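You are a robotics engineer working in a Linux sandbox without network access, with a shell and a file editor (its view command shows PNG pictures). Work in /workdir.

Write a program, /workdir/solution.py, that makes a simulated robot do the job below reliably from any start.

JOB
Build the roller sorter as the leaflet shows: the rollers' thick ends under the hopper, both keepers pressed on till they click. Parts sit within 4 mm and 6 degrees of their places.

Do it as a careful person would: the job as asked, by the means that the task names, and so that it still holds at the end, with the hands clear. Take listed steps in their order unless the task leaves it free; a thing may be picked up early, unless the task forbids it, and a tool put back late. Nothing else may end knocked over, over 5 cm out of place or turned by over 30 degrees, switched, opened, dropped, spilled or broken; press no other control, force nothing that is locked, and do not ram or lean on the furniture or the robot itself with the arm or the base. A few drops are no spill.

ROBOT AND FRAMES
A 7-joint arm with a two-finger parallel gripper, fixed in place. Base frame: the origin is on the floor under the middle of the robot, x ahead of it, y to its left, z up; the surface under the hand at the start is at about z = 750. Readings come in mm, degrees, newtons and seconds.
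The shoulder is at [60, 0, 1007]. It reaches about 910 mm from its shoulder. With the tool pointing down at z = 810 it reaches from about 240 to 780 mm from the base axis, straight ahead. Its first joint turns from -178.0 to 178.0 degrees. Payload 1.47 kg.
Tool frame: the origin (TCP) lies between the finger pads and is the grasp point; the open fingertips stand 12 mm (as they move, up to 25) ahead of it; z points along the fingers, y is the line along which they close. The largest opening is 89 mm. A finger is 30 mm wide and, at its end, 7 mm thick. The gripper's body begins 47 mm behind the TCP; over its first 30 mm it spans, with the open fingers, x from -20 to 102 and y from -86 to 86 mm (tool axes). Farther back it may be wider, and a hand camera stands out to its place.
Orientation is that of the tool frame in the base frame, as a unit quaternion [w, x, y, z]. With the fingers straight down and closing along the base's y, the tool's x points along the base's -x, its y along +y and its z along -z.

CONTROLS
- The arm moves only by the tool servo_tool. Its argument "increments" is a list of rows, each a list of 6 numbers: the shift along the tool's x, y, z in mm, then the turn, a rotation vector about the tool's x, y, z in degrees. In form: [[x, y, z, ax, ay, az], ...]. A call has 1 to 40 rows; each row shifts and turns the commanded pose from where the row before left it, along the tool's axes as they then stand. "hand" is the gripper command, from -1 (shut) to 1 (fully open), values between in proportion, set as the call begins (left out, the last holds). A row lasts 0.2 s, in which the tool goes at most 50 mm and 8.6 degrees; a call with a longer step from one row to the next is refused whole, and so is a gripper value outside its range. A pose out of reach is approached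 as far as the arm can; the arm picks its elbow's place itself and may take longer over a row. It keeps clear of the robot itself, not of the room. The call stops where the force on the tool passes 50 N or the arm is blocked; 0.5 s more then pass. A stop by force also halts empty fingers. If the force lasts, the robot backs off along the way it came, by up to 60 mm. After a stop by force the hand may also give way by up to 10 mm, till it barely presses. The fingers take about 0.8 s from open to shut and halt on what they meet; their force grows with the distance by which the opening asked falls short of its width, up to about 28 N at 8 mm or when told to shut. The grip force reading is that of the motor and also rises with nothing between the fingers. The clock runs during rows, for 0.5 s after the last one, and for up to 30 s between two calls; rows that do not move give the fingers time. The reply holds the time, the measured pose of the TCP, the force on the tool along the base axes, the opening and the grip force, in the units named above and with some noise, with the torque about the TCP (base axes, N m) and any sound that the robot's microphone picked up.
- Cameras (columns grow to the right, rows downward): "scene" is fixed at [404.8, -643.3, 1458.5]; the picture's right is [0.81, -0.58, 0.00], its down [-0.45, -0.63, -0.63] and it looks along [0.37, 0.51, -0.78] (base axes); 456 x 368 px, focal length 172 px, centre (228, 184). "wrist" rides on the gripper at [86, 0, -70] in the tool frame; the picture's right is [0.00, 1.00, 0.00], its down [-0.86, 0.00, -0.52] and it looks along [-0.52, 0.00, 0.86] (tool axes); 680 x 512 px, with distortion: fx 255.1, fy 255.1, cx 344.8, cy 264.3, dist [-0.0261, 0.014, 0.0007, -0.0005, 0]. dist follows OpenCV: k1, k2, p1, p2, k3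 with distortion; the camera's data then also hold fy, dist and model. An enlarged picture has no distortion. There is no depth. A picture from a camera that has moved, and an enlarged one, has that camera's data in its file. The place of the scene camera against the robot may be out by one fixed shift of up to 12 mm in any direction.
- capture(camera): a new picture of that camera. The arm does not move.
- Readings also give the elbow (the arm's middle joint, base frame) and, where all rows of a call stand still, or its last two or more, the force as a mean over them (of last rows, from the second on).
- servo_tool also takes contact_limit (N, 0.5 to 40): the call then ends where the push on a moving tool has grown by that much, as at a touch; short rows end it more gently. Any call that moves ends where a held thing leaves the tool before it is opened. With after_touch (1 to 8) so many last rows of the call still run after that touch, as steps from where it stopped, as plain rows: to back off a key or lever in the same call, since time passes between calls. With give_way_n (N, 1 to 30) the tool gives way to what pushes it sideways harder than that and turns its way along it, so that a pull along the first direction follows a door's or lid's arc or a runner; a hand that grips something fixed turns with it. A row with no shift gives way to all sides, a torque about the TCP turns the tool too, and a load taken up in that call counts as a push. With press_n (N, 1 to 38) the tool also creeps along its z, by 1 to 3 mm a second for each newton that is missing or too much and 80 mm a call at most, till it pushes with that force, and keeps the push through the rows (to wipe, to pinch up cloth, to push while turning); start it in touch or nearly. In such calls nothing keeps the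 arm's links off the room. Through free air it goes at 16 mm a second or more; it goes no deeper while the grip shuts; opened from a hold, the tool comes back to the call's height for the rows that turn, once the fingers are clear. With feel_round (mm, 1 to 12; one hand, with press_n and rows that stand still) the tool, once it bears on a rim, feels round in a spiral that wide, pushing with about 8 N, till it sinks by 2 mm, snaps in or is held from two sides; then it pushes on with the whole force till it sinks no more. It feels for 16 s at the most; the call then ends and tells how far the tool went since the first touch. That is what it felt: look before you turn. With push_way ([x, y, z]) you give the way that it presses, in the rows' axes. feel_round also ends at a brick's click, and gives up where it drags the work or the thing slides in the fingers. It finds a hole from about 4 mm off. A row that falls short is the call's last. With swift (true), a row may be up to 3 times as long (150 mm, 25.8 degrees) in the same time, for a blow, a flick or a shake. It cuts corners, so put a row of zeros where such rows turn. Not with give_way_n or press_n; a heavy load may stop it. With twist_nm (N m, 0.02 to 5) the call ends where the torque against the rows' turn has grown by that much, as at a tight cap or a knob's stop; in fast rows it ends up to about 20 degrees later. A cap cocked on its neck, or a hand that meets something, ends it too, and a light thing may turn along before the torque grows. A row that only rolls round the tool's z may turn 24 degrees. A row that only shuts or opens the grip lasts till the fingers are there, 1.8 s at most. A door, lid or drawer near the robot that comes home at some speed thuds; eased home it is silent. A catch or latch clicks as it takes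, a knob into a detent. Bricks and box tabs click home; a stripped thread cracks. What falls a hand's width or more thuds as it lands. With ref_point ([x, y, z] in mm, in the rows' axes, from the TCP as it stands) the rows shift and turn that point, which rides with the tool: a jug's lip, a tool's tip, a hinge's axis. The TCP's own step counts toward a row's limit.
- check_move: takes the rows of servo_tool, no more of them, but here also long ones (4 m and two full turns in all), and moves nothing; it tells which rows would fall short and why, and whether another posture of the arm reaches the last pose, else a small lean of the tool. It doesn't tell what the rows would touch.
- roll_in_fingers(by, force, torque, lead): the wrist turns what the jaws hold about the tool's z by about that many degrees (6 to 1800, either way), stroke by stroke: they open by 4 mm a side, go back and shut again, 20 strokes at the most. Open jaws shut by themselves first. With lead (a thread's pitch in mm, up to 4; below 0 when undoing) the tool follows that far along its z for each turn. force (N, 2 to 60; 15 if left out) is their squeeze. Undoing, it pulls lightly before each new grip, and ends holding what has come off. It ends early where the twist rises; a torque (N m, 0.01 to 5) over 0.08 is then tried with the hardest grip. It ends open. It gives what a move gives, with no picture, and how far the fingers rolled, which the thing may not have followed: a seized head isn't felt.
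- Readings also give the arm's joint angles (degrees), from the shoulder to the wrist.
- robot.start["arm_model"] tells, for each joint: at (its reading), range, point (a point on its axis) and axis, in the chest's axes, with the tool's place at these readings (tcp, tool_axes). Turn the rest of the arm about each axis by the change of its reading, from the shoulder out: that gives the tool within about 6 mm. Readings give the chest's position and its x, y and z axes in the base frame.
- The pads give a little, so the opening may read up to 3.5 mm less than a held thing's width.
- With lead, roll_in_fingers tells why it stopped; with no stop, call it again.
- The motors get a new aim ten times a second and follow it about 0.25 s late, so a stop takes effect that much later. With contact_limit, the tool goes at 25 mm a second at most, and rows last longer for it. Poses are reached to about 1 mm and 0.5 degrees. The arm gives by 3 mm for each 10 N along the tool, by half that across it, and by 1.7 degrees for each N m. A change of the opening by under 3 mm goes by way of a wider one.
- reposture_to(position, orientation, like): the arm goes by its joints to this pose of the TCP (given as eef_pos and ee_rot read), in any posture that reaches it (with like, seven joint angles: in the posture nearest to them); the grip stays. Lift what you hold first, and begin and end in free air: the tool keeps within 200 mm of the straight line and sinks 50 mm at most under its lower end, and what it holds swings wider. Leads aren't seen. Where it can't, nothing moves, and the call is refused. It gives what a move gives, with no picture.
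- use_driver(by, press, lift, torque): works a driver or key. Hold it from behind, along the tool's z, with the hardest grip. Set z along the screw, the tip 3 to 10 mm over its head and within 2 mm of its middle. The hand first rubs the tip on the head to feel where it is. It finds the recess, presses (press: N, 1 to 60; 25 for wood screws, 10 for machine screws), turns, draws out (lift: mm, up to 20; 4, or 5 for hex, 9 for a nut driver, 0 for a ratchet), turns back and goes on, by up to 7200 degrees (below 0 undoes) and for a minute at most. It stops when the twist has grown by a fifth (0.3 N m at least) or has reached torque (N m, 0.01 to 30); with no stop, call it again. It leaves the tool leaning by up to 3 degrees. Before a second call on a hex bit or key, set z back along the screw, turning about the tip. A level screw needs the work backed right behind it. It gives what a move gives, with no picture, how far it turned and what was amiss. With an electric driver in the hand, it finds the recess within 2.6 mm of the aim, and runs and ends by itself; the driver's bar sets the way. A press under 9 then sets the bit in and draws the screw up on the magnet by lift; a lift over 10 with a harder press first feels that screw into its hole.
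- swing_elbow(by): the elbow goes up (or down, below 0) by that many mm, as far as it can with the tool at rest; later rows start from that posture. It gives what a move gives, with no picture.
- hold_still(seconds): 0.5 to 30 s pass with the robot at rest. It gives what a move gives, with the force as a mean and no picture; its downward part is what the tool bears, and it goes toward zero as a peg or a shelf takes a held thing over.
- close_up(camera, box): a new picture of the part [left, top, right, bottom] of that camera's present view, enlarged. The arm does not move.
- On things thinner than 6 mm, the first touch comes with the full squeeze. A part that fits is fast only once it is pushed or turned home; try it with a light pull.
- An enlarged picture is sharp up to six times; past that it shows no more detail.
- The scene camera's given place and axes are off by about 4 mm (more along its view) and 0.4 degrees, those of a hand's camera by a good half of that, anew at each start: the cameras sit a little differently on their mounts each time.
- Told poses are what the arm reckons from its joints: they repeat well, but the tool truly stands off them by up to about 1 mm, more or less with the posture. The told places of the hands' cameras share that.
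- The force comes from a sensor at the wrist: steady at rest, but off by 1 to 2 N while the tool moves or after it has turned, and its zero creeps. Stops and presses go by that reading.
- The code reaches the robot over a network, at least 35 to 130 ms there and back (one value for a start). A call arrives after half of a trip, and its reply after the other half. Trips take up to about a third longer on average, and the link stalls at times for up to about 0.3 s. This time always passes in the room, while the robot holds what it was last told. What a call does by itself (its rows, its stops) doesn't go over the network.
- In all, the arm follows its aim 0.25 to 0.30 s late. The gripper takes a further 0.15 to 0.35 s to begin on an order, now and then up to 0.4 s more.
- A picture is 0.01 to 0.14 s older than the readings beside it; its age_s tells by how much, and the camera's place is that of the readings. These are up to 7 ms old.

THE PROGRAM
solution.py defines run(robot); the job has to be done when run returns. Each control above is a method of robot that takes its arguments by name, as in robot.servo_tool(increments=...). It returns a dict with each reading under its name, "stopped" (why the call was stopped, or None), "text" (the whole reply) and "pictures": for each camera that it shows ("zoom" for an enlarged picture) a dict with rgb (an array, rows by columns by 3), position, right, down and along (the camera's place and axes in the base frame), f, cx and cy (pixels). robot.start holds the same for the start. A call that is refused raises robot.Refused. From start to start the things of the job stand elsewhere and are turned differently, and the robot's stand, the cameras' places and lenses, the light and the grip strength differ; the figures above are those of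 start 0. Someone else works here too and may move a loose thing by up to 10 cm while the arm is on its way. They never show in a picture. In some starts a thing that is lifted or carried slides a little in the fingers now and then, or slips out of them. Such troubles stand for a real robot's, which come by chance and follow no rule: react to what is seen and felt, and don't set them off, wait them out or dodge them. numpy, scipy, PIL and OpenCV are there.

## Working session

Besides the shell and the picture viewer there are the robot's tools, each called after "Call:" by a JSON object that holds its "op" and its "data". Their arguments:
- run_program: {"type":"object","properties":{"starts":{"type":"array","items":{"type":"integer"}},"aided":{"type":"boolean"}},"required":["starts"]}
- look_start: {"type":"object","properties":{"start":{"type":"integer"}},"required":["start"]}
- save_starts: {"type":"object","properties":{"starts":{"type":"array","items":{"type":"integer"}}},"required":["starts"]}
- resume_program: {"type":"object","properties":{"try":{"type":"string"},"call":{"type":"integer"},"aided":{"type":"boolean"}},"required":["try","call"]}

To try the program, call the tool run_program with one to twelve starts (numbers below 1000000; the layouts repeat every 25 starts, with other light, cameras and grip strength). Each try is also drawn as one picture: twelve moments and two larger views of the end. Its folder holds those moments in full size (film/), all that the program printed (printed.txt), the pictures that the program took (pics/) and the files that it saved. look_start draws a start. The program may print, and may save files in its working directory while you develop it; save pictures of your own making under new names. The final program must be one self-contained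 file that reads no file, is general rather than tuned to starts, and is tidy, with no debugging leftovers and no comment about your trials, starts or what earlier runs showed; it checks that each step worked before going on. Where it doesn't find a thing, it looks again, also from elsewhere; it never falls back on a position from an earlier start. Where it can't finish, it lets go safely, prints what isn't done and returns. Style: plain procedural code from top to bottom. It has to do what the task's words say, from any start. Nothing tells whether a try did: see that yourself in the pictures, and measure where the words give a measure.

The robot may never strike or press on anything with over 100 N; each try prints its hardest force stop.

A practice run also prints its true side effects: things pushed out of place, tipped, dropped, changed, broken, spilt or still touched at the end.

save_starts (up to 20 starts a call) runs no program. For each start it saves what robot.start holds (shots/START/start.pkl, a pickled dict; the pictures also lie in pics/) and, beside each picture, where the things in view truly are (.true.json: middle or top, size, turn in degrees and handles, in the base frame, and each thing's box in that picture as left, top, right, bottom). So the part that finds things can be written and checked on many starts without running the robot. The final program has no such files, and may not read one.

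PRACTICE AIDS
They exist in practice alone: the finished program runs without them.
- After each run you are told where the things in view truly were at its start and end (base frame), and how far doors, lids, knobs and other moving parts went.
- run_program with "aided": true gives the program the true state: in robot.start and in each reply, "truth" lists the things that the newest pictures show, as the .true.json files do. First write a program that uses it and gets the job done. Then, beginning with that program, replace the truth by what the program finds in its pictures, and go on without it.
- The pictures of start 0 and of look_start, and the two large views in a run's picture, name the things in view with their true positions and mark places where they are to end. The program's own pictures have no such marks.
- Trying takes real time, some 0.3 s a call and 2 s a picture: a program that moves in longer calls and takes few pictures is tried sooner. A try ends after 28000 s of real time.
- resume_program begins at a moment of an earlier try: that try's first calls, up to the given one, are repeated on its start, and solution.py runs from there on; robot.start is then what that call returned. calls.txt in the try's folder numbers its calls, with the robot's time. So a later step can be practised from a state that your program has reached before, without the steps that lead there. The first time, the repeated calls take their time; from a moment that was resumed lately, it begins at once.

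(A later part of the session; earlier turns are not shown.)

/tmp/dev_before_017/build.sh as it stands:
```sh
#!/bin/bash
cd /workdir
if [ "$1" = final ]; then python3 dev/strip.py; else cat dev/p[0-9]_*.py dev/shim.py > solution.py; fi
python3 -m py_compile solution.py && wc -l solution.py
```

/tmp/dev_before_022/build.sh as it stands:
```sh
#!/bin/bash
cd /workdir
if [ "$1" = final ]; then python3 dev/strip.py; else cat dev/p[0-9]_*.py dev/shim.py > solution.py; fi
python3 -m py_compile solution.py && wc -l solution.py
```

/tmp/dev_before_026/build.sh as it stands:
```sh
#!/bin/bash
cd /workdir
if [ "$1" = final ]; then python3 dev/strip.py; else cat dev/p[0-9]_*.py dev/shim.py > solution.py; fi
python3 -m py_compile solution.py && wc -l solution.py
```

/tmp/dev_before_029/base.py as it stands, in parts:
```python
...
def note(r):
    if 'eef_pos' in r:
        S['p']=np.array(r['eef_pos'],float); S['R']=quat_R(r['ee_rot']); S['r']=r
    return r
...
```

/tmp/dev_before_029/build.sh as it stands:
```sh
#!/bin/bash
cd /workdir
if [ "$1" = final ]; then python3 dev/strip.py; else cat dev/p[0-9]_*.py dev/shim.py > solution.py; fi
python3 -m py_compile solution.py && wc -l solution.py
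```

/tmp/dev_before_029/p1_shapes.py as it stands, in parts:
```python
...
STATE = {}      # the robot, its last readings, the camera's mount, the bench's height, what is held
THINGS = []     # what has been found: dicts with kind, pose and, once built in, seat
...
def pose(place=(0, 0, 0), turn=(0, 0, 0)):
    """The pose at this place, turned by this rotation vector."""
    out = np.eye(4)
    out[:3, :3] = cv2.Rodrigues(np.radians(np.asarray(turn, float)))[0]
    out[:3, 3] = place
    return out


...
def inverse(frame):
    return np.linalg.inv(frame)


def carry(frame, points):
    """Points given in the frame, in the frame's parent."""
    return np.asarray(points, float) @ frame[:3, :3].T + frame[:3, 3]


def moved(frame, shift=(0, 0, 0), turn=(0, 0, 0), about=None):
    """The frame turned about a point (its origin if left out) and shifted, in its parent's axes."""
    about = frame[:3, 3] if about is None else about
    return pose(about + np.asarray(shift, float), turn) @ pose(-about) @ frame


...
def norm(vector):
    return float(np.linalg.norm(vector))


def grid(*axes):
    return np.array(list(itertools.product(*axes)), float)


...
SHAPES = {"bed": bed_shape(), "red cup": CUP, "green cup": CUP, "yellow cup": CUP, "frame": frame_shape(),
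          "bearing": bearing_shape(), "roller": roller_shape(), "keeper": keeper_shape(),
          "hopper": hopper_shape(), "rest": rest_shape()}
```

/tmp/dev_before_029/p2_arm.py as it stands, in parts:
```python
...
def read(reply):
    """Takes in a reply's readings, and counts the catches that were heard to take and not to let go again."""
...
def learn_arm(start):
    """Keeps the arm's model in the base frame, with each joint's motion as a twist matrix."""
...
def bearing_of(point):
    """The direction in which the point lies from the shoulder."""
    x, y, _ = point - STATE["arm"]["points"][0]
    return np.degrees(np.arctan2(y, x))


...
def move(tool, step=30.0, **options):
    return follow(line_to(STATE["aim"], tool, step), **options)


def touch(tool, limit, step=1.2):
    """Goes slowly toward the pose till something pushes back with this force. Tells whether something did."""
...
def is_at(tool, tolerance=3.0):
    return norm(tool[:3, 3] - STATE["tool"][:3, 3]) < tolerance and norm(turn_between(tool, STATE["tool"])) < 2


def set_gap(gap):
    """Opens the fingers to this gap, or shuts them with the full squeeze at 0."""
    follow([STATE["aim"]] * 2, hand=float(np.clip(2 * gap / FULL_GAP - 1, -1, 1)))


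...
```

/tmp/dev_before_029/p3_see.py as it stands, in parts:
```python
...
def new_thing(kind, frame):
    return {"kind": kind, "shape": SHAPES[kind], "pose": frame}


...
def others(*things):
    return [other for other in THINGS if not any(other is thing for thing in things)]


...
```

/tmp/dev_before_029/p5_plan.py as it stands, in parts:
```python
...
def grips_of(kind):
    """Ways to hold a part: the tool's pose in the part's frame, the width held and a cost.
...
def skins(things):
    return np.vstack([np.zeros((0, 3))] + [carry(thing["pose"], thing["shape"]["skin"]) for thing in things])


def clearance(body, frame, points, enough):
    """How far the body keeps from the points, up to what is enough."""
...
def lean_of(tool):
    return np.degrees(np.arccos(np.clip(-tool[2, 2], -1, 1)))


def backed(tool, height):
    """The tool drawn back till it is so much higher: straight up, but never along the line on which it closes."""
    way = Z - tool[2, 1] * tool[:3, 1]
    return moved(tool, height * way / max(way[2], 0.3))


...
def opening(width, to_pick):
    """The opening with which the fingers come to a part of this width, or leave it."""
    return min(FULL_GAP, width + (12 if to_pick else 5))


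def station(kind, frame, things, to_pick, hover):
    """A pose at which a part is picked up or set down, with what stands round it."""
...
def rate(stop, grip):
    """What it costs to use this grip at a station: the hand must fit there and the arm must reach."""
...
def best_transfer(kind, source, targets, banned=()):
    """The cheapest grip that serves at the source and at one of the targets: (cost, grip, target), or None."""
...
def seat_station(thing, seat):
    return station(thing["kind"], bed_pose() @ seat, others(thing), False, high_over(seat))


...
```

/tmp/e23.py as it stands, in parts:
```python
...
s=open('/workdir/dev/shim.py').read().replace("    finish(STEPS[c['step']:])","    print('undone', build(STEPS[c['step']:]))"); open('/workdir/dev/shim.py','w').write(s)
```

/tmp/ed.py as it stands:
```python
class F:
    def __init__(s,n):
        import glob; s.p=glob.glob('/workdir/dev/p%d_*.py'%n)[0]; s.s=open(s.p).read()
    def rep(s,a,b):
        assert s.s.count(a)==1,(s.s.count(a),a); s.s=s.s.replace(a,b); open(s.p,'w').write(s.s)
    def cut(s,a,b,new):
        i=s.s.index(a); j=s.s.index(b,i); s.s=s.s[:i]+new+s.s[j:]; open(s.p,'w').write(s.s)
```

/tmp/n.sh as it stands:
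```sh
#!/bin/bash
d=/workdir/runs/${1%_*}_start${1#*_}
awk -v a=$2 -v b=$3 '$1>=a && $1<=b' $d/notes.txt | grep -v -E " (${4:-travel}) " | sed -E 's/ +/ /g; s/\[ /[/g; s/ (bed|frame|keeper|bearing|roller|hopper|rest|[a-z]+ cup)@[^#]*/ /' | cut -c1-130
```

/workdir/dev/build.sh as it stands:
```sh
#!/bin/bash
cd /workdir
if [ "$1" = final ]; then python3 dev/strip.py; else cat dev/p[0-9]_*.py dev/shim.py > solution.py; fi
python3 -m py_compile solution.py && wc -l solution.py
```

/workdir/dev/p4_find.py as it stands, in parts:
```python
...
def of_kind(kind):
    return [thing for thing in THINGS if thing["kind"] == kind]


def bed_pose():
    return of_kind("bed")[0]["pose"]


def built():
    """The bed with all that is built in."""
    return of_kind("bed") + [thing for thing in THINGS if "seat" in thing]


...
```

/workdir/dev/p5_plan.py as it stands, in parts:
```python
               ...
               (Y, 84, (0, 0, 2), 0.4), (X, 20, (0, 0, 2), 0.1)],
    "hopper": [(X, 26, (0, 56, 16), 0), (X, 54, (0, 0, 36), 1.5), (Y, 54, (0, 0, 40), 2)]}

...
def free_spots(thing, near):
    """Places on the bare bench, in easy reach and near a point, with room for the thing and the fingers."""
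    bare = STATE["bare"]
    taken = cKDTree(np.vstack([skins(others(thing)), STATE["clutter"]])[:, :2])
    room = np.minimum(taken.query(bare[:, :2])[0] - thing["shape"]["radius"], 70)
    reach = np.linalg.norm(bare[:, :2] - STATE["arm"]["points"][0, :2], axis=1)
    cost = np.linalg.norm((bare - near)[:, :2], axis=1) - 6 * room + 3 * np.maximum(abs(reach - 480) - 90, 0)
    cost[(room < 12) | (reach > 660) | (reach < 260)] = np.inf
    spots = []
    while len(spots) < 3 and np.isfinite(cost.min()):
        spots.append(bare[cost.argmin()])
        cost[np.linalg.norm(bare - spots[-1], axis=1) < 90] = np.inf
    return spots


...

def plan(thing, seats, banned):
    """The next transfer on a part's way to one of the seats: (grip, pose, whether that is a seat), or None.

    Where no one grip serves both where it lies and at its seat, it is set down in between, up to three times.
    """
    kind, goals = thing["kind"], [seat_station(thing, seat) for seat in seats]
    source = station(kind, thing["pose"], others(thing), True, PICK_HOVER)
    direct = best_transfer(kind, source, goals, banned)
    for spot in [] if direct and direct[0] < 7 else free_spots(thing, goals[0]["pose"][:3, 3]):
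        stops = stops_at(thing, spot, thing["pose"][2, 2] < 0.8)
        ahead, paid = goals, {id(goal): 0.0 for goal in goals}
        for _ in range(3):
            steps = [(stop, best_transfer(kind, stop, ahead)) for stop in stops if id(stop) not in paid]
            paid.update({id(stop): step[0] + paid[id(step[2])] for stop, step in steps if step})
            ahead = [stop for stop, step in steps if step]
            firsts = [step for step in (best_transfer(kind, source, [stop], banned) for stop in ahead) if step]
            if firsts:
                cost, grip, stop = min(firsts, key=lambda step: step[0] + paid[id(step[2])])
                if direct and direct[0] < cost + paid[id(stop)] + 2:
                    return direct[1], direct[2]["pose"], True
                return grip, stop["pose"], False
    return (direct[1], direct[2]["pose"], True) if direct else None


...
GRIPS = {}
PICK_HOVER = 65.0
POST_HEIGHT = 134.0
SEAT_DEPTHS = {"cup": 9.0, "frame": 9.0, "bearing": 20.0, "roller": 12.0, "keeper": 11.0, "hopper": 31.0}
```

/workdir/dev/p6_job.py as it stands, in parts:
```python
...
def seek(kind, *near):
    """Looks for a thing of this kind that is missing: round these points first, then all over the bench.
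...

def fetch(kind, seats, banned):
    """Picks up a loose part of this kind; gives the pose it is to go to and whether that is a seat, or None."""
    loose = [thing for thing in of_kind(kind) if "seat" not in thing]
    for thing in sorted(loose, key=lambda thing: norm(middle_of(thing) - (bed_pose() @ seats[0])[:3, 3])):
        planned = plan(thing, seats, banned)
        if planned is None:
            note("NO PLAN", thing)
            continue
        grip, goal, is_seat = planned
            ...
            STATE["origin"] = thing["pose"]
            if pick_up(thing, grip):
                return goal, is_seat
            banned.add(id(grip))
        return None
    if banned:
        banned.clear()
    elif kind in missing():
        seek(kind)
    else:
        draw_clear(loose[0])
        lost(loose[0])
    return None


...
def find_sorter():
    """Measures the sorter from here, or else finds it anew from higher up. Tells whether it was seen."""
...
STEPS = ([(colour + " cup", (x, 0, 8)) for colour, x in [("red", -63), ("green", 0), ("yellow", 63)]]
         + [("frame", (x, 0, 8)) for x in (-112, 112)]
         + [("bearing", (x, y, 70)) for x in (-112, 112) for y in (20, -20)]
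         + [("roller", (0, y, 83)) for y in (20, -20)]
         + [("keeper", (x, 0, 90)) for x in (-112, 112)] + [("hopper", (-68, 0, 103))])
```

```bash
cd /workdir; cat > /tmp/s21.py <<'E'
exec(open('/workdir/dev/lib.py').read())
import json
st=pickle.load(open('/workdir/shots/21/start.pkl','rb'))
STATE.update(mount=np.eye(4), bench=750., held=None, catches=0, clutter=np.zeros((0,3)))
read(st); learn_arm(st); print('shoulder',STATE['arm']['points'][0], STATE['arm']['points'][1])
def add(k,c,yaw):
    T=pose(turn=Z*yaw); T[:3,3]=np.array(c)-T[:3,:3]@SHAPES[k]['middle']; THINGS.append(new_thing(k,T)); return THINGS[-1]
bed=add('bed',[654,54,817],-168)
for k,p in STEPS[:5]:
    THINGS.append(dict(new_thing(k,bed_pose()@pose(p)),seat=pose(p)))
for c,y in [([374,226,760],81),([653,203,760],-124),([724,478,760],-101),([622,501,760],-39)]: add('bearing',c,y)
add('roller',[636,-104,773],2); add('roller',[638,-166,773],2); add('hopper',[691,327,772],-9); add('keeper',[727,220,756],-135); add('keeper',[512,223,756],85)
STATE['bare']=grid(np.arange(300,700,10),np.arange(-500,500,10),[750])
for i,(kind,place) in enumerate(STEPS):
    if i<5: continue
    th=[t for t in of_kind(kind) if 'seat' not in t][0]
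    for turn in ((0,) if kind in('roller','hopper') else (0,180)):
        seat=pose(place,turn*Z); stop=seat_station(th,seat); G=grips_of(kind)
        ok=[(rate(stop,g),lean_of(stop['pose']@g['tool']),g['width']) for g,l in zip(G,stop['leans']) if np.isfinite(l)]
        ok=[o for o in ok if np.isfinite(o[0])]
        print(i,kind,place,turn,stop['pose'][:3,3],len(ok),sorted({(int(round(o[1])),o[2]) for o in ok}))
    th.update(seat=seat,pose=bed_pose()@seat)
E
python3 /tmp/s21.py; python3 - <<'E'
import pickle,glob,numpy as np
for d in sorted(glob.glob('/workdir/shots/*'),key=lambda s:int(s.split('/')[-1])):
    st=pickle.load(open(d+'/start.pkl','rb')); print(d.split('/')[-1], st['chest position'], np.round(st['arm_model']['point'][1],1))
E
```

```text
shoulder [  59.9   -0.1 1006.9] [  59.9   -0.1 1006.9]
5 bearing (-112, 20, 70) 0 [767.71  57.72 820.  ] 0 []
5 bearing (-112, 20, 70) 180 [767.71  57.72 820.  ] 0 []
6 bearing (-112, -20, 70) 0 [759.39  96.85 820.  ] 0 []
6 bearing (-112, -20, 70) 180 [759.39  96.85 820.  ] 0 []
7 bearing (112, 20, 70) 0 [548.61  11.15 820.  ] 217 [(0, 32), (15, 32), (30, 32), (45, 32), (60, 32)]
7 bearing (112, 20, 70) 180 [548.61  11.15 820.  ] 217 [(0, 32), (15, 32), (30, 32), (45, 32), (60, 32)]
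8 bearing (112, -20, 70) 0 [540.29  50.28 820.  ] 166 [(0, 32), (15, 32), (30, 32), (45, 32), (60, 32)]
8 bearing (112, -20, 70) 180 [540.29  50.28 820.  ] 166 [(0, 32), (15, 32), (30, 32), (45, 32), (60, 32)]
9 roller (0, 20, 83) 0 [658.16  34.44 833.  ] 199 [(0, 24), (0, 29), (15, 24), (15, 29), (15, 33), (30, 29), (30, 33), (45, 29), (45, 33), (60, 29), (60, 33)]
10 roller (0, -20, 83) 0 [649.84  73.56 833.  ] 107 [(0, 24), (0, 29), (15, 24), (15, 29), (30, 29), (45, 29)]
11 keeper (-112, 0, 90) 0 [763.55  77.29 840.  ] 58 [(15, 84), (30, 84)]
11 keeper (-112, 0, 90) 180 [763.55  77.29 840.  ] 58 [(15, 84), (30, 84)]
12 keeper (112, 0, 90) 0 [544.45  30.71 840.  ] 380 [(0, 20), (0, 84), (15, 20), (15, 84), (30, 20), (30, 84), (45, 20), (45, 84), (60, 20), (60, 84)]
12 keeper (112, 0, 90) 180 [544.45  30.71 840.  ] 380 [(0, 20), (0, 84), (15, 20), (15, 84), (30, 20), (30, 84), (45, 20), (45, 84), (60, 20), (60, 84)]
13 hopper (-68, 0, 103) 0 [720.51  68.14 853.  ] 327 [(0, 26), (0, 54), (15, 26), (15, 54), (30, 26), (30, 54), (45, 54), (60, 54)]
0 [-0.0, 0.0, 1006.8] [60.  0.  0.]
1 [0.2, -0.0, 1007.0] [60.  0.  0.]
2 [0.0, -0.1, 1007.1] [60.  0.  0.]
3 [-0.0, -0.0, 1007.0] [60.  0.  0.]
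4 [-0.0, -0.0, 1007.0] [60.  0.  0.]
5 [0.1, 0.1, 1007.2] [60.  0.  0.]
6 [-0.0, 0.1, 1007.1] [60.  0.  0.]
7 [0.0, -0.1, 1007.0] [60.  0.  0.]
8 [-0.1, -0.1, 1007.0] [60.  0.  0.]
9 [-0.1, -0.2, 1006.9] [60.  0.  0.]
10 [-0.0, -0.0, 1007.0] [60.  0.  0.]
11 [0.1, 0.0, 1007.0] [60.  0.  0.]
12 [-0.0, -0.0, 1006.9] [60.  0.  0.]
17 [0.1, -0.0, 1006.9] [60.  0.  0.]
20 [-0.0, -0.1, 1007.0] [60.  0.  0.]
21 [-0.1, -0.1, 1006.9] [60.  0.  0.]
```

```bash
cd /workdir; sed -n '/^def bed_shape/,/^def cup_shape/p' dev/p1_shapes.py
cat > /tmp/judge.py <<'E'
import sys, numpy as np
P={'r':[(-63,0,779)],'g':[(0,0,779)],'y':[(63,0,779)],'f':[(x,0,804.5) for x in(-112,112)],'b':[(x,y,830) for x in(-112,112) for y in(20,-20)],
   'o':[(-6.5,y,833) for y in(20,-20)],'k':[(x,0,846) for x in(-112,112)],'h':[(-68,21,875)]}
for line in sys.stdin:
    if not line.strip(): continue
    n,rest=line.split(':'); items=[i.split() for i in rest.split(';')]; bx,by,yaw=map(float,items[0]); a=np.radians(yaw); R=np.array([[np.cos(a),np.sin(a)],[-np.sin(a),np.cos(a)]])
    worst=wa=0; used=set()
    for k,x,y,z,t in items[1:]:
        p=np.r_[R@[float(x)-bx,float(y)-by],float(z)]; q=min(P[k],key=lambda q:np.linalg.norm(p-q)); used.add((k,q))
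        s=360 if k in'oh' else 180; e=(float(t)-yaw-(90 if k=='o' else 0)+s/2)%s-s/2
        worst=max(worst,np.linalg.norm(p-q)); wa=max(wa,abs(e))
    print(n,'parts listed',len(used),'worst %.1f mm %.0f deg'%(worst,wa))
E
python3 /tmp/judge.py <<'E'
13:462 101 -6;r 400 108 779 174;g 462 100 779 174;y 524 95 779 -6;f 573 90 805 -6;b 572 69 830 -6;f 351 113 804 -6;b 575 110 830 174;o 458 122 833 84;o 453 81 833 84;h 396 128 875 -6;k 573 90 846 -5;k 351 113 846 -6
14:432 23 49;r 390 -24 779 -131;g 432 23 779 49;y 472 72 779 -131;f 359 -62 804 -130;b 520 96 830 -131;f 504 109 805 -131;b 374 -75 830 -130;b 489 122 830 49;o 412 33 833 140;o 443 6 833 140;h 372 -15 875 49;k 359 -62 846 50;k 504 109 846 -131
15:591 87 -98;r 600 150 779 82;g 592 87 779 -98;y 583 24 779 -98;f 606 197 804 -98;b 556 -22 830 -98;b 626 195 830 -98;f 576 -24 805 -98;b 597 -27 830 -98;b 586 200 830 -98;o 612 91 833 -8;o 572 97 833 -8;h 621 151 875 -98;k 606 197 846 -98;k 576 -24 846 82
16:491 66 19;r 431 46 779 19;g 492 66 779 19;y 551 86 779 -161;f 385 30 804 -161;b 591 122 830 -161;f 597 103 805 -161;b 604 83 830 19;o 478 84 833 109;o 492 45 833 109;h 421 64 875 19;k 385 30 846 19;k 597 103 846 18
17:654 -46 116;r 681 -102 779 116;g 653 -46 779 116;y 626 10 779 -64;f 704 -147 804 -64;b 686 -156 830 -64;b 622 63 830 116;f 604 54 805 -64;b 722 -138 830 -64;b 586 44 830 -64;o 639 -62 833 -154;o 675 -44 833 -153;h 665 -117 875 116;k 704 -147 846 117;k 604 54 846 -63
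18:551 -46 -17;r 490 -28 779 163;g 551 -47 779 163;y 611 -65 779 -17;f 444 -14 804 -17;b 653 -99 830 163;f 658 -79 805 -17;b 665 -60 830 163;o 552 -25 833 73;o 540 -65 833 73;h 492 -6 875 -17;k 658 -79 846 163;k 444 -14 846 163
19:434 -76 -46;r 390 -30 779 -47;g 434 -75 779 -47;y 476 -122 779 -47;f 357 5 804 -46;b 497 -171 830 -46;f 511 -157 805 -46;b 526 -143 830 134;o 444 -56 833 44;o 416 -85 833 44;h 402 -12 875 -47;k 511 -157 846 -46;k 357 5 846 133
20:655 -22 -20;r 596 0 779 -21;g 655 -22 779 -21;y 713 -44 779 -21;f 550 18 804 -20;f 760 -61 805 160;b 753 -80 830 160;b 767 -41 830 160;o 655 1 833 70;o 641 -38 833 70;h 598 22 875 -20;k 550 18 846 160;k 760 -61 846 160
22:499 -5 -165;r 561 11 779 15;g 499 -5 779 -165;y 438 -21 779 15;f 391 -34 805 -165;b 386 -14 830 -165;b 397 -54 830 15;f 607 24 804 -165;b 613 5 830 -165;b 602 44 830 15;o 512 -23 833 -75;o 501 17 833 -75;h 570 -8 875 -165;k 607 24 846 -165;k 391 -34 846 -165
23:619 49 -90;r 620 111 779 -90;g 619 48 779 89;y 619 -14 779 -90;f 620 161 804 -90;b 640 161 830 -90;b 599 161 830 90;f 619 -63 805 -90;b 599 -63 830 90;b 640 -63 830 -90;o 640 56 833 0;o 599 55 833 0;h 640 117 875 -90;k 619 -63 846 -90;k 620 161 846 -90
24:583 25 170;r 645 13 779 170;g 583 26 779 -10;y 520 37 779 170;f 693 5 804 -10;b 476 64 830 170;b 469 24 830 170;f 473 44 805 -10;b 689 -15 830 170;b 697 24 830 170;o 586 3 833 -100;o 593 42 833 -100;h 647 -8 875 170;k 473 44 846 -10;k 693 5 846 169
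E
```

```text
def bed_shape():
    solids = [block([(0, 145, 72), (17, 145, 72)]), block([(17, 11, 11), (103, 11, 11)], -68, 56),
              block([(103, 7, 7), (132, 7, 7), (134, 5, 5)], -68, 56)]
    loops = mouth(17, 10.5, 42.5, 1.5, -112) + mouth(17, 10.5, 42.5, 1.5, 112)
    for x in (-63, 0, 63):
        loops += mouth(17, 27.6, 26.6, 1.5, x) + [(ring(17.2, 23, 7, x, -50), 0, 0)]
    return make_shape(solids, loops, pitch=4.0)


def cup_shape():
13 parts listed 12 worst 1.1 mm 1 deg
14 parts listed 13 worst 2.1 mm 1 deg
15 parts listed 14 worst 1.8 mm 0 deg
16 parts listed 12 worst 1.3 mm 1 deg
17 parts listed 14 worst 2.1 mm 1 deg
18 parts listed 12 worst 2.1 mm 0 deg
19 parts listed 12 worst 1.9 mm 1 deg
20 parts listed 12 worst 2.1 mm 1 deg
22 parts listed 14 worst 1.6 mm 0 deg
23 parts listed 14 worst 1.4 mm 1 deg
24 parts listed 14 worst 1.6 mm 1 deg
```

```bash
cd /workdir; cp -r dev /tmp/dev_before_033; python3 - <<'E'
exec(open('/tmp/ed.py').read()); f=F(5)
f.rep('''    "hopper": [(X, 26, (0, 56, 16), 0), (X, 54, (0, 0, 36), 1.5), (Y, 54, (0, 0, 40), 2)]}''',
'''    "hopper": [(X, 26, (0, 56, 16), 0), (X, 54, (0, 0, 36), 1.5), (Y, 54, (0, 0, 40), 2)],
    "bed": [(X, 22, (-68, 56, 93), 0), (Y, 22, (-68, 56, 93), 0)]}''')
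f.rep('''def plan(thing, seats, banned):''','''def out_of_reach(thing, seats):
    """Whether the part's seat lies so far from the arm, or so near it, that no grip serves there."""
    stops = [seat_station(thing, seat) for seat in seats]
    reach = norm((stops[0]["pose"][:3, 3] - STATE["arm"]["points"][0])[:2])
    return abs(reach - EASY_REACH) > 130 and not any(best_transfer(thing["kind"], stop, [stop]) for stop in stops)


def plan(thing, seats, banned):''')
f.rep('''abs(reach - 480) - 90''','''abs(reach - EASY_REACH) - 90''')
f.rep('''PICK_HOVER = 65.0
''','''EASY_REACH = 480.0
PICK_HOVER = 65.0
''')
f=F(6)
f.rep('''def fetch(kind, seats, banned):''','''def shift_sorter(seat):
    """Takes the bed by its post and slides it a little, where there is room, so that this seat is easier to reach."""
    bed, loose, place = of_kind("bed")[0], others(*built()), (bed_pose() @ seat)[:3, 3]
    length = 40 * np.sign(EASY_REACH - norm((place - STATE["arm"]["points"][0])[:2]))
    ways = [length * pose(turn=(bearing_of(place) + turn) * Z)[:3, 0] for turn in (0, 25, -25, 45, -45)]
    standing = np.vstack([skins(loose), STATE["clutter"]])
    way = max(ways, key=lambda way: clearance(bed["shape"], moved(bed["pose"], way), standing, 5.0))
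    transfer = best_transfer("bed", station("bed", bed["pose"], others(bed), True, PICK_HOVER),
                             [station("bed", moved(bed["pose"], way), loose, True, PICK_HOVER)])
    if transfer is None:
        return
    grip = transfer[1]
    tool, gap = bed["pose"] @ grip["tool"], opening(grip["width"], True)
    if travel(backed(tool, PICK_HOVER), tool) and find_sorter() and is_at(backed(bed_pose() @ grip["tool"], PICK_HOVER), 10):
        set_gap(gap)
        if not touch(bed_pose() @ grip["tool"], 8.0, 4.0):
            set_gap(0)
            start = STATE["tool"][:3, 3]
            touch(moved(STATE["aim"], way), 20.0, 4.0)
            note("SHIFTED", STATE["gap"], way, STATE["tool"][:3, 3] - start, STATE["force"])
            bed["pose"] = moved(bed["pose"], (STATE["tool"][:3, 3] - start) * [1, 1, 0])
            set_gap(gap)
        move(backed(STATE["aim"], PICK_HOVER), 10.0)
    look_at_sorter(0)


def fetch(kind, seats, banned):''')
f.rep('''    if travel(backed(tool, PICK_HOVER), tool) and find_sorter() and is_at(backed(bed_pose() @ grip["tool"], PICK_HOVER), 10):
''','''    if (travel(backed(tool, PICK_HOVER), tool) and find_sorter()
            and is_at(backed(bed_pose() @ grip["tool"], PICK_HOVER), 10)):
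''')
f.rep('''        seek(kind)
    else:
        draw_clear''','''        seek(kind)
    elif out_of_reach(loose[0], seats):
        shift_sorter(seats[0])
    else:
        draw_clear''')
E
cat > /tmp/s21b.py <<'E'
src=open('/tmp/s21.py').read().split('for i,(kind,place) in enumerate(STEPS):')[0]; exec(src)
th=of_kind('bearing')[0]; seats=[pose((-112,20,70),t*Z) for t in (0,180)]
t=time.time(); print(out_of_reach(th,seats), time.time()-t, len(grips_of('bed')))
def travel(goal,then=None): print('travel',goal[:3,3],lean_of(goal),then[:3,3], carry(inverse(bed_pose()),then[:3,3]),(inverse(bed_pose())@then)[:3,1]); return False
def look_at_sorter(t): pass
shift_sorter(seats[0]); print(time.time()-t)
for d in (26,40):
    old=[t['pose'] for t in built()]
    for b in built(): b['pose']=moved(b['pose'],-d*X)
    print(d,out_of_reach(th,seats), plan(th,seats,set())[2])
    for b,o in zip(built(),old): b['pose']=o
E
python3 /tmp/s21b.py; dev/build.sh
```

```text
shoulder [  59.9   -0.1 1006.9] [  59.9   -0.1 1006.9]
True 0.7131974697113037 1440
travel [732.16  13.36 924.96] 0.0 [732.16  13.36 859.96] [-68.    56.   109.96] [0. 1. 0.]
1.0122253894805908
26 False True
40 False True
2018 solution.py
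```

Call:
{"op": "run_program", "data": {"starts": [21,46,71], "aided": true}}

```text
start 21: the program ran to its end; ended at 717 s after 414 calls; force stops 0; side effects: none; picture: runs/034_start21/film.png
truly, at the start (base frame, mm): sorter bed middle [654.0, 54.0, 817.0], turned -168.0 degrees; red catch cup middle [830.0, -262.0, 771.0], turned 48.0 degrees; green catch cup middle [523.0, -301.0, 771.0], turned -114.0 degrees; yellow catch cup middle [380.0, -226.0, 771.0], turned -1.0 degrees; end frame middle [556.0, 294.0, 796.0], turned -79.0 degrees; bronze bearing middle [374.0, 226.0, 760.0], turned 81.0 degrees; bronze bearing middle [653.0, 203.0, 760.0], turned -124.0 degrees; end frame middle [601.0, 427.0, 796.0], turned -97.0 degrees; bronze bearing middle [724.0, 478.0, 760.0], turned -101.0 degrees; bronze bearing middle [622.0, 501.0, 760.0], turned -39.0 degrees; stepped roller middle [636.0, -104.0, 773.0], turned 92.0 degrees; stepped roller middle [638.0, -166.0, 773.0], turned 92.0 degrees; blue hopper middle [691.0, 327.0, 772.0], turned -9.0 degrees; orange keeper middle [727.0, 220.0, 756.0], turned -135.0 degrees; orange keeper middle [512.0, 223.0, 756.0], turned 85.0 degrees
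truly, at the end (base frame, mm): sorter bed middle [626.0, 53.0, 817.0], turned -170.0 degrees; red catch cup middle [688.0, 64.0, 779.0], turned 10.0 degrees; green catch cup middle [626.0, 53.0, 779.0], turned 10.0 degrees; yellow catch cup middle [564.0, 42.0, 779.0], turned 10.0 degrees; end frame middle [736.0, 73.0, 804.0], turned -170.0 degrees; bronze bearing middle [733.0, 93.0, 830.0], turned 10.0 degrees; bronze bearing middle [740.0, 53.0, 830.0], turned -170.0 degrees; end frame middle [516.0, 33.0, 805.0], turned -170.0 degrees; bronze bearing middle [512.0, 53.0, 830.0], turned -170.0 degrees; bronze bearing middle [519.0, 13.0, 830.0], turned 10.0 degrees; stepped roller middle [637.0, 34.0, 833.0], turned -80.0 degrees; stepped roller middle [629.0, 74.0, 833.0], turned -80.0 degrees; blue hopper middle [697.0, 44.0, 875.0], turned -170.0 degrees; orange keeper middle [736.0, 73.0, 846.0], turned -170.0 degrees; orange keeper middle [516.0, 33.0, 846.0], turned 10.0 degrees; leaflet middle [934.0, 120.0, 883.0], turned -90.0 degrees
truly, parts that move: second cardboard box left flap turns from -90 (shut) to 60 (open) degrees: 7 at the start, 7 to 7 on the way, 7 at the end
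The sorter is built.
calls 414 cpu 120 98 MISSED yellow cup|101 LOST yellow cup|175 NO PLAN bearing|175 NO PLAN bearing|175 NO PLAN bearing|175 NO PLAN bearing|183 SHIFTED 22.10 [-39.88|281 STUCK bearing|358 HEARD snap|381 HEARD snap|405 SLID 0.94 [-1.

start 46: the program ran to its end; ended at 800 s after 440 calls; force stops 0; side effects: none; picture: runs/034_start46/film.png
truly, at the start (base frame, mm): sorter bed middle [654.0, 54.0, 817.0], turned -168.0 degrees; red catch cup middle [830.0, -262.0, 771.0], turned 48.0 degrees; green catch cup middle [523.0, -301.0, 771.0], turned -114.0 degrees; yellow catch cup middle [380.0, -226.0, 771.0], turned -1.0 degrees; end frame middle [556.0, 294.0, 796.0], turned -79.0 degrees; bronze bearing middle [374.0, 226.0, 760.0], turned 81.0 degrees; bronze bearing middle [653.0, 203.0, 760.0], turned -124.0 degrees; end frame middle [601.0, 427.0, 796.0], turned -97.0 degrees; bronze bearing middle [724.0, 478.0, 760.0], turned -101.0 degrees; bronze bearing middle [621.0, 501.0, 760.0], turned -39.0 degrees; stepped roller middle [636.0, -104.0, 773.0], turned 92.0 degrees; stepped roller middle [638.0, -166.0, 773.0], turned 92.0 degrees; blue hopper middle [690.0, 327.0, 772.0], turned -9.0 degrees; orange keeper middle [727.0, 220.0, 756.0], turned -135.0 degrees; orange keeper middle [512.0, 224.0, 756.0], turned 85.0 degrees; roller rest middle [644.0, -134.0, 763.0], turned 2.0 degrees
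truly, at the end (base frame, mm): sorter bed middle [628.0, 54.0, 817.0], turned -170.0 degrees; red catch cup middle [689.0, 66.0, 779.0], turned 10.0 degrees; green catch cup middle [629.0, 53.0, 779.0], turned 10.0 degrees; yellow catch cup middle [567.0, 42.0, 779.0], turned 10.0 degrees; end frame middle [738.0, 74.0, 804.0], turned -169.0 degrees; bronze bearing middle [735.0, 94.0, 830.0], turned 11.0 degrees; bronze bearing middle [742.0, 54.0, 830.0], turned -169.0 degrees; end frame middle [518.0, 33.0, 805.0], turned -169.0 degrees; bronze bearing middle [514.0, 53.0, 830.0], turned -169.0 degrees; bronze bearing middle [521.0, 13.0, 830.0], turned -169.0 degrees; stepped roller middle [638.0, 35.0, 833.0], turned -79.0 degrees; stepped roller middle [631.0, 74.0, 833.0], turned -79.0 degrees; blue hopper middle [699.0, 46.0, 875.0], turned -170.0 degrees; orange keeper middle [738.0, 74.0, 846.0], turned -169.0 degrees; orange keeper middle [518.0, 33.0, 846.0], turned 10.0 degrees; leaflet middle [934.0, 120.0, 883.0], turned -90.0 degrees
truly, parts that move: second cardboard box left flap turns from -90 (shut) to 60 (open) degrees: 7 at the start, 7 to 7 on the way, 7 at the end
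The sorter is built.
calls 440 cpu 135 75 SLID 0.79 [-2.04|126 SLID 0.92 [|153 NO PLAN bearing|153 NO PLAN bearing|153 NO PLAN bearing|153 NO PLAN bearing|161 SHIFTED 22.00 [-39.86|222 MISSED bearing|225 LOST bearing|251 STUCK bearing|257 STUCK bearing|259 ASIDE bearing|380 SLID 0.81 [-1.62|384 HEARD snap|407 HEARD snap|431 SLID 0.89 [-0.78

start 71: the program ran to its end; ended at 756 s after 413 calls; force stops 0; side effects: none; picture: runs/034_start71/film.png
truly, at the start (base frame, mm): sorter bed middle [654.0, 54.0, 817.0], turned -168.0 degrees; red catch cup middle [830.0, -262.0, 771.0], turned 48.0 degrees; green catch cup middle [523.0, -301.0, 771.0], turned -114.0 degrees; yellow catch cup middle [380.0, -226.0, 771.0], turned -1.0 degrees; end frame middle [556.0, 294.0, 796.0], turned -79.0 degrees; bronze bearing middle [374.0, 226.0, 760.0], turned 81.0 degrees; bronze bearing middle [653.0, 203.0, 760.0], turned -124.0 degrees; end frame middle [601.0, 427.0, 796.0], turned -97.0 degrees; bronze bearing middle [724.0, 478.0, 760.0], turned -101.0 degrees; bronze bearing middle [621.0, 501.0, 760.0], turned -39.0 degrees; stepped roller middle [636.0, -104.0, 773.0], turned 92.0 degrees; stepped roller middle [638.0, -166.0, 773.0], turned 92.0 degrees; blue hopper middle [690.0, 327.0, 772.0], turned -9.0 degrees; orange keeper middle [727.0, 220.0, 756.0], turned -135.0 degrees; orange keeper middle [512.0, 224.0, 756.0], turned 85.0 degrees; roller rest middle [644.0, -134.0, 763.0], turned 2.0 degrees
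truly, at the end (base frame, mm): sorter bed middle [626.0, 53.0, 817.0], turned -170.0 degrees; red catch cup middle [689.0, 65.0, 779.0], turned 10.0 degrees; green catch cup middle [627.0, 53.0, 779.0], turned 10.0 degrees; yellow catch cup middle [565.0, 41.0, 779.0], turned 10.0 degrees; end frame middle [736.0, 73.0, 804.0], turned -170.0 degrees; bronze bearing middle [733.0, 93.0, 830.0], turned 10.0 degrees; bronze bearing middle [741.0, 53.0, 830.0], turned -170.0 degrees; end frame middle [516.0, 33.0, 805.0], turned -170.0 degrees; bronze bearing middle [512.0, 53.0, 830.0], turned -170.0 degrees; bronze bearing middle [520.0, 13.0, 830.0], turned -170.0 degrees; stepped roller middle [637.0, 34.0, 833.0], turned -80.0 degrees; stepped roller middle [629.0, 75.0, 833.0], turned -80.0 degrees; blue hopper middle [697.0, 45.0, 875.0], turned -170.0 degrees; orange keeper middle [736.0, 73.0, 846.0], turned -170.0 degrees; orange keeper middle [516.0, 33.0, 846.0], turned 10.0 degrees; leaflet middle [934.0, 120.0, 883.0], turned -90.0 degrees
truly, parts that move: second cardboard box left flap turns from -90 (shut) to 60 (open) degrees: 7 at the start, 7 to 7 on the way, 7 at the end
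The sorter is built.
calls 413 cpu 129 46 MISSED red cup|49 LOST red cup|171 NO PLAN bearing|171 NO PLAN bearing|171 NO PLAN bearing|171 NO PLAN bearing|179 SHIFTED 22.10 [-39.87|321 SLID 0.90 [1.72|349 HEARD snap|373 STOPPED servo_tool stopped|373 HEARD snap|398 SLID 0.92 [-1.93|398 STUCK hopper|401 SLID 0.95 [0.57|404 SLID 0.90 [-1.08
```

```bash
cd /workdir; for s in 21 46 71; do grep -h "SHIFTED" runs/034_start$s/notes.txt; done; /tmp/n.sh 034_21 92 110 "travel|XX"; echo; /tmp/n.sh 034_21 175 190 "travel|XX"; echo; /tmp/n.sh 034_71 40 56 "travel|XX"; echo; /tmp/n.sh 034_46 216 290 "travel|sorter|seat" ; python3 - <<'E'
import pickle
L=pickle.load(open('/workdir/runs/034_start21/log.pkl','rb'))
for i in range(179,186):
    n,k,r=L['replies'][i]; print(i+1,n,{a:b for a,b in k.items() if a!='increments'},r.get('eef_pos'),r.get('contact_force'),r.get('torque'),r.get('stopped'))
E
```

```text
183 SHIFTED 22.10 [-39.88  -3.15  -0.  ] [-35.5  -4.8   1.7] [14.2 -0.2 -0.1]
161 SHIFTED 22.00 [-39.86  -3.31  -0.  ] [-34.1  -4.1   1.5] [14.4 -0.8 -0.1]
179 SHIFTED 22.10 [-39.87  -3.18  -0.  ] [-34.1  -4.6   1.8] [12.6 -0.4 -0.1]
93 locate 0.98 #45
96 down [0.17 -0.24 -1.31] [-0.3 0.1 -0.1]
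97 shut 38.10 52 [-0.2 0.2 0.2]
98 MISSED 
99 plan yellow cup 52 0.01 0.21 True [380.27 -226.74 797.79]
101 locate -0.10 #46
101 LOST 
104 sorter 0.89 #47
105 seek yellow cup [380.28 -226.74 772.49]
107 found yellow cup 0.94 0.00 #48
107 plan yellow cup 52 0.08 0.26 True [442.01 -283.68 796.62]
109 locate 0.95 #49

175 after 0.97 [-0.11 0.1 -0.16] [-0.09 0.14 0.02] #78
175 STEP bearing (-112, 20, 70)
175 NO PLAN 
175 NO PLAN 
175 NO PLAN 
175 NO PLAN 
179 sorter 0.87 #79
183 SHIFTED 22.10 [-39.88 -3.15 -0. ] [-35.5 -4.8 1.7] [14.2 -0.2 -0.1]
188 sorter 0.58 #80
188 plan bearing 32 0.01 0.14 True [654.01 200.38 778.61]

41 locate 0.91 #21
44 down [0.65 -0.33 -0.32] [0. 0.2 0. ]
45 shut 40.00 54 [-0.2 0. -0.1]
46 MISSED 
47 plan red cup 54 30.03 29.98 True [824.8 -257.5 792.95]
49 locate 0.16 #22
49 LOST 
52 sorter 0.88 #23
53 seek red cup [830. -262.18 771.85]
55 found red cup 1.00 0.00 #24
55 plan red cup 54 29.76 29.98 True [791.91 -287.11 795.27]

217 locate 0.92 #95
220 down [0.43 0.97 -0.37] [0.5 0.3 0.1]
221 shut 17.60 32 [0.3 0.2 0.2]
222 MISSED 
223 plan bearing 32 15.00 14.89 True [622.59 503.87 781.8 ]
225 locate -0.10 #96
225 LOST 
229 seek bearing [620.75 501.6 760.51]
231 found bearing 0.84 0.00 #98
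231 plan bearing 32 0.04 0.16 True [619.73 425.75 777.76]
234 locate 0.96 #99
237 down [-0.38 0.65 -0.23] [-0.2 -0.3 -0.1]
238 shut 32.00 32 [-0.3 -0.4 -0.2]
239 lifted 32.00 [-0.4 0. -0.9]
246 held 0.99 [0.09 0.31 0.26] [-0.01 -0.09 0.01] #102
246 off [0.44 0.49 44.39] [0.26 -0.04 -0.02]
248 held 1.00 [-0.13 0.37 0.09] [-0.01 -0.08 0.01] #104
248 off [0.11 -0.12 24.31] [0.35 0.15 -0.05]
250 lowered 19.85 [0.7 -0.1 0. ] 0
251 held 0.99 [0.01 -0.02 0.06] [-0.07 -0.03 0.05] #106
251 off [2.19 0.18 19.7 ] [0.13 -0.02 -0.14]
251 STUCK 
254 held 0.98 [0.1 0.04 0.12] [-0.06 -0.02 0.04] #108
254 off [0.53 0.01 23.76] [0.13 0.01 -0.19]
256 lowered 17.99 [-0.1 0.3 -0.7] 0
257 held 0.96 [-0.28 0.06 -0.31] [0.05 -0.05 -0.04] #110
257 off [3.35 0.28 17.95] [0.1 -1.02 -0.17]
257 STUCK 
259 ASIDE 
265 held 0.92 [-0.26 -1.07 -0.22] [0.06 -0.08 -0.06] #113
267 lowered -0.90 [-0.3 -0.1 0. ] 0
269 plan bearing 32 15.00 15.13 True [384.33 263.52 782.84]
273 locate 0.95 #114
276 down [-0.07 -0.06 0.21] [-0.2 -0.1 0.2]
277 shut 32.00 32 [-0.4 0.5 0.5]
278 lifted 32.00 [-0.2 0.3 -0.6]
284 held 1.00 [0.05 0.54 0.22] [0.01 0.28 -0. ] #117
284 off [-0.95 1.17 44.69] [-0.29 0.22 0.2 ]
286 held 1.00 [0.02 0.26 0.18] [0. 0.25 -0. ] #119
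286 off [-0.3 0.63 23.52] [-0.22 0.03 -0.04]
288 lowered 0.32 [0. -0.1 0.5] 0
289 held 0.97 [-0.05 -0.04 0.05] [-0.01 0.17 0.01] #121
289 off [0.18 0.29 0.1 ] [-0.3 0.13 -0.12]
180 servo_tool {'hand': -0.23423423423423417} [732.4, 11.6, 925.9] [0.0, 0.3, 0.4] [-0.05, -0.01, 0.0] None
181 servo_tool {'contact_limit': 8.0} [732.8, 13.4, 860.7] [0.2, -0.3, -0.5] [0.04, 0.03, 0.0] None
182 servo_tool {'hand': -1.0} [732.7, 13.4, 860.6] [0.1, -0.3, -0.4] [-0.02, 0.07, 0.19] None
183 servo_tool {'contact_limit': 20.0} [697.2, 8.6, 862.3] [14.2, -0.2, -0.1] [-0.13, -0.36, -0.6] None
184 servo_tool {'hand': -0.23423423423423417} [697.2, 8.5, 862.3] [0.5, 0.5, 0.3] [-0.08, 0.07, -0.01] None
185 servo_tool {} [692.8, 10.9, 926.5] [0.0, 0.0, -0.1] [0.0, 0.0, -0.01] None
186 servo_tool {} [692.6, 10.9, 940.4] [0.3, 0.1, -0.2] [-0.02, 0.04, 0.0] None
```

```bash
cd /workdir; for s in 21 46 71; do echo == $s; grep -A40 "SHIFTED" runs/034_start$s/notes.txt | grep "sorter" | head -4; done; python3 - <<'E'
import glob,re,numpy as np
v=[]
for f in glob.glob('/workdir/runs/02[023]_*/notes.txt')+glob.glob('/workdir/runs/034_*/notes.txt'):
    for l in open(f):
        w=l.split()
        if len(w)>2 and w[1]=='sorter': v.append((float(w[2]),f.split('/')[-2],w[0]))
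v.sort(); a=np.array([x[0] for x in v]); print(len(a),np.percentile(a,[1,2,5,10,25,50])); print([x for x in v if .45<x[0]<.7][:60])
E
```

```text
== 21
188 sorter 0.58 bed@[619.1  52.2 818.2]y-170.0 #80
199 sorter 0.40 bed@[619.3  51.7 815.4]y-170.7 #82
201 sorter 0.60 bed@[618.6  51.1 818.1]y-170.2 #83
201 sorter 0.90 bed@[626.2  52.5 817.1]y-170.1 #84
== 46
166 sorter 0.51 bed@[619.4  52.3 818.4]y-169.2 #72
168 sorter 0.51 bed@[619.2  52.6 818. ]y-169.1 #73
168 sorter 0.77 bed@[627.5  54.4 817.6]y-169.2 #74
179 sorter 0.74 bed@[627.7  53.1 816.9]y-169.2 #76
== 71
183 sorter 0.58 bed@[619.9  51.9 817.2]y-169.5 #76
194 sorter 0.45 bed@[620.8  52.  814.8]y-170.0 #78
196 sorter 0.59 bed@[619.1  51.6 818. ]y-169.4 #79
196 sorter 0.85 bed@[626.4  53.  816.8]y-169.4 #80
792 [0.6546 0.69   0.71   0.74   0.78   0.81  ]
[(0.51, '034_start46', '166'), (0.51, '034_start46', '168'), (0.58, '034_start21', '188'), (0.58, '034_start71', '183'), (0.59, '034_start71', '196'), (0.6, '034_start21', '201'), (0.66, '034_start46', '423'), (0.67, '034_start46', '425'), (0.67, '034_start46', '436'), (0.68, '020_start180', '319'), (0.68, '020_start186', '316'), (0.68, '020_start186', '318'), (0.68, '023_start205', '352'), (0.69, '020_start186', '341'), (0.69, '022_start178', '322'), (0.69, '022_start185', '349'), (0.69, '034_start46', '120'), (0.69, '034_start46', '144'), (0.69, '034_start46', '377'), (0.69, '034_start46', '379'), (0.69, '034_start71', '392')]
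```

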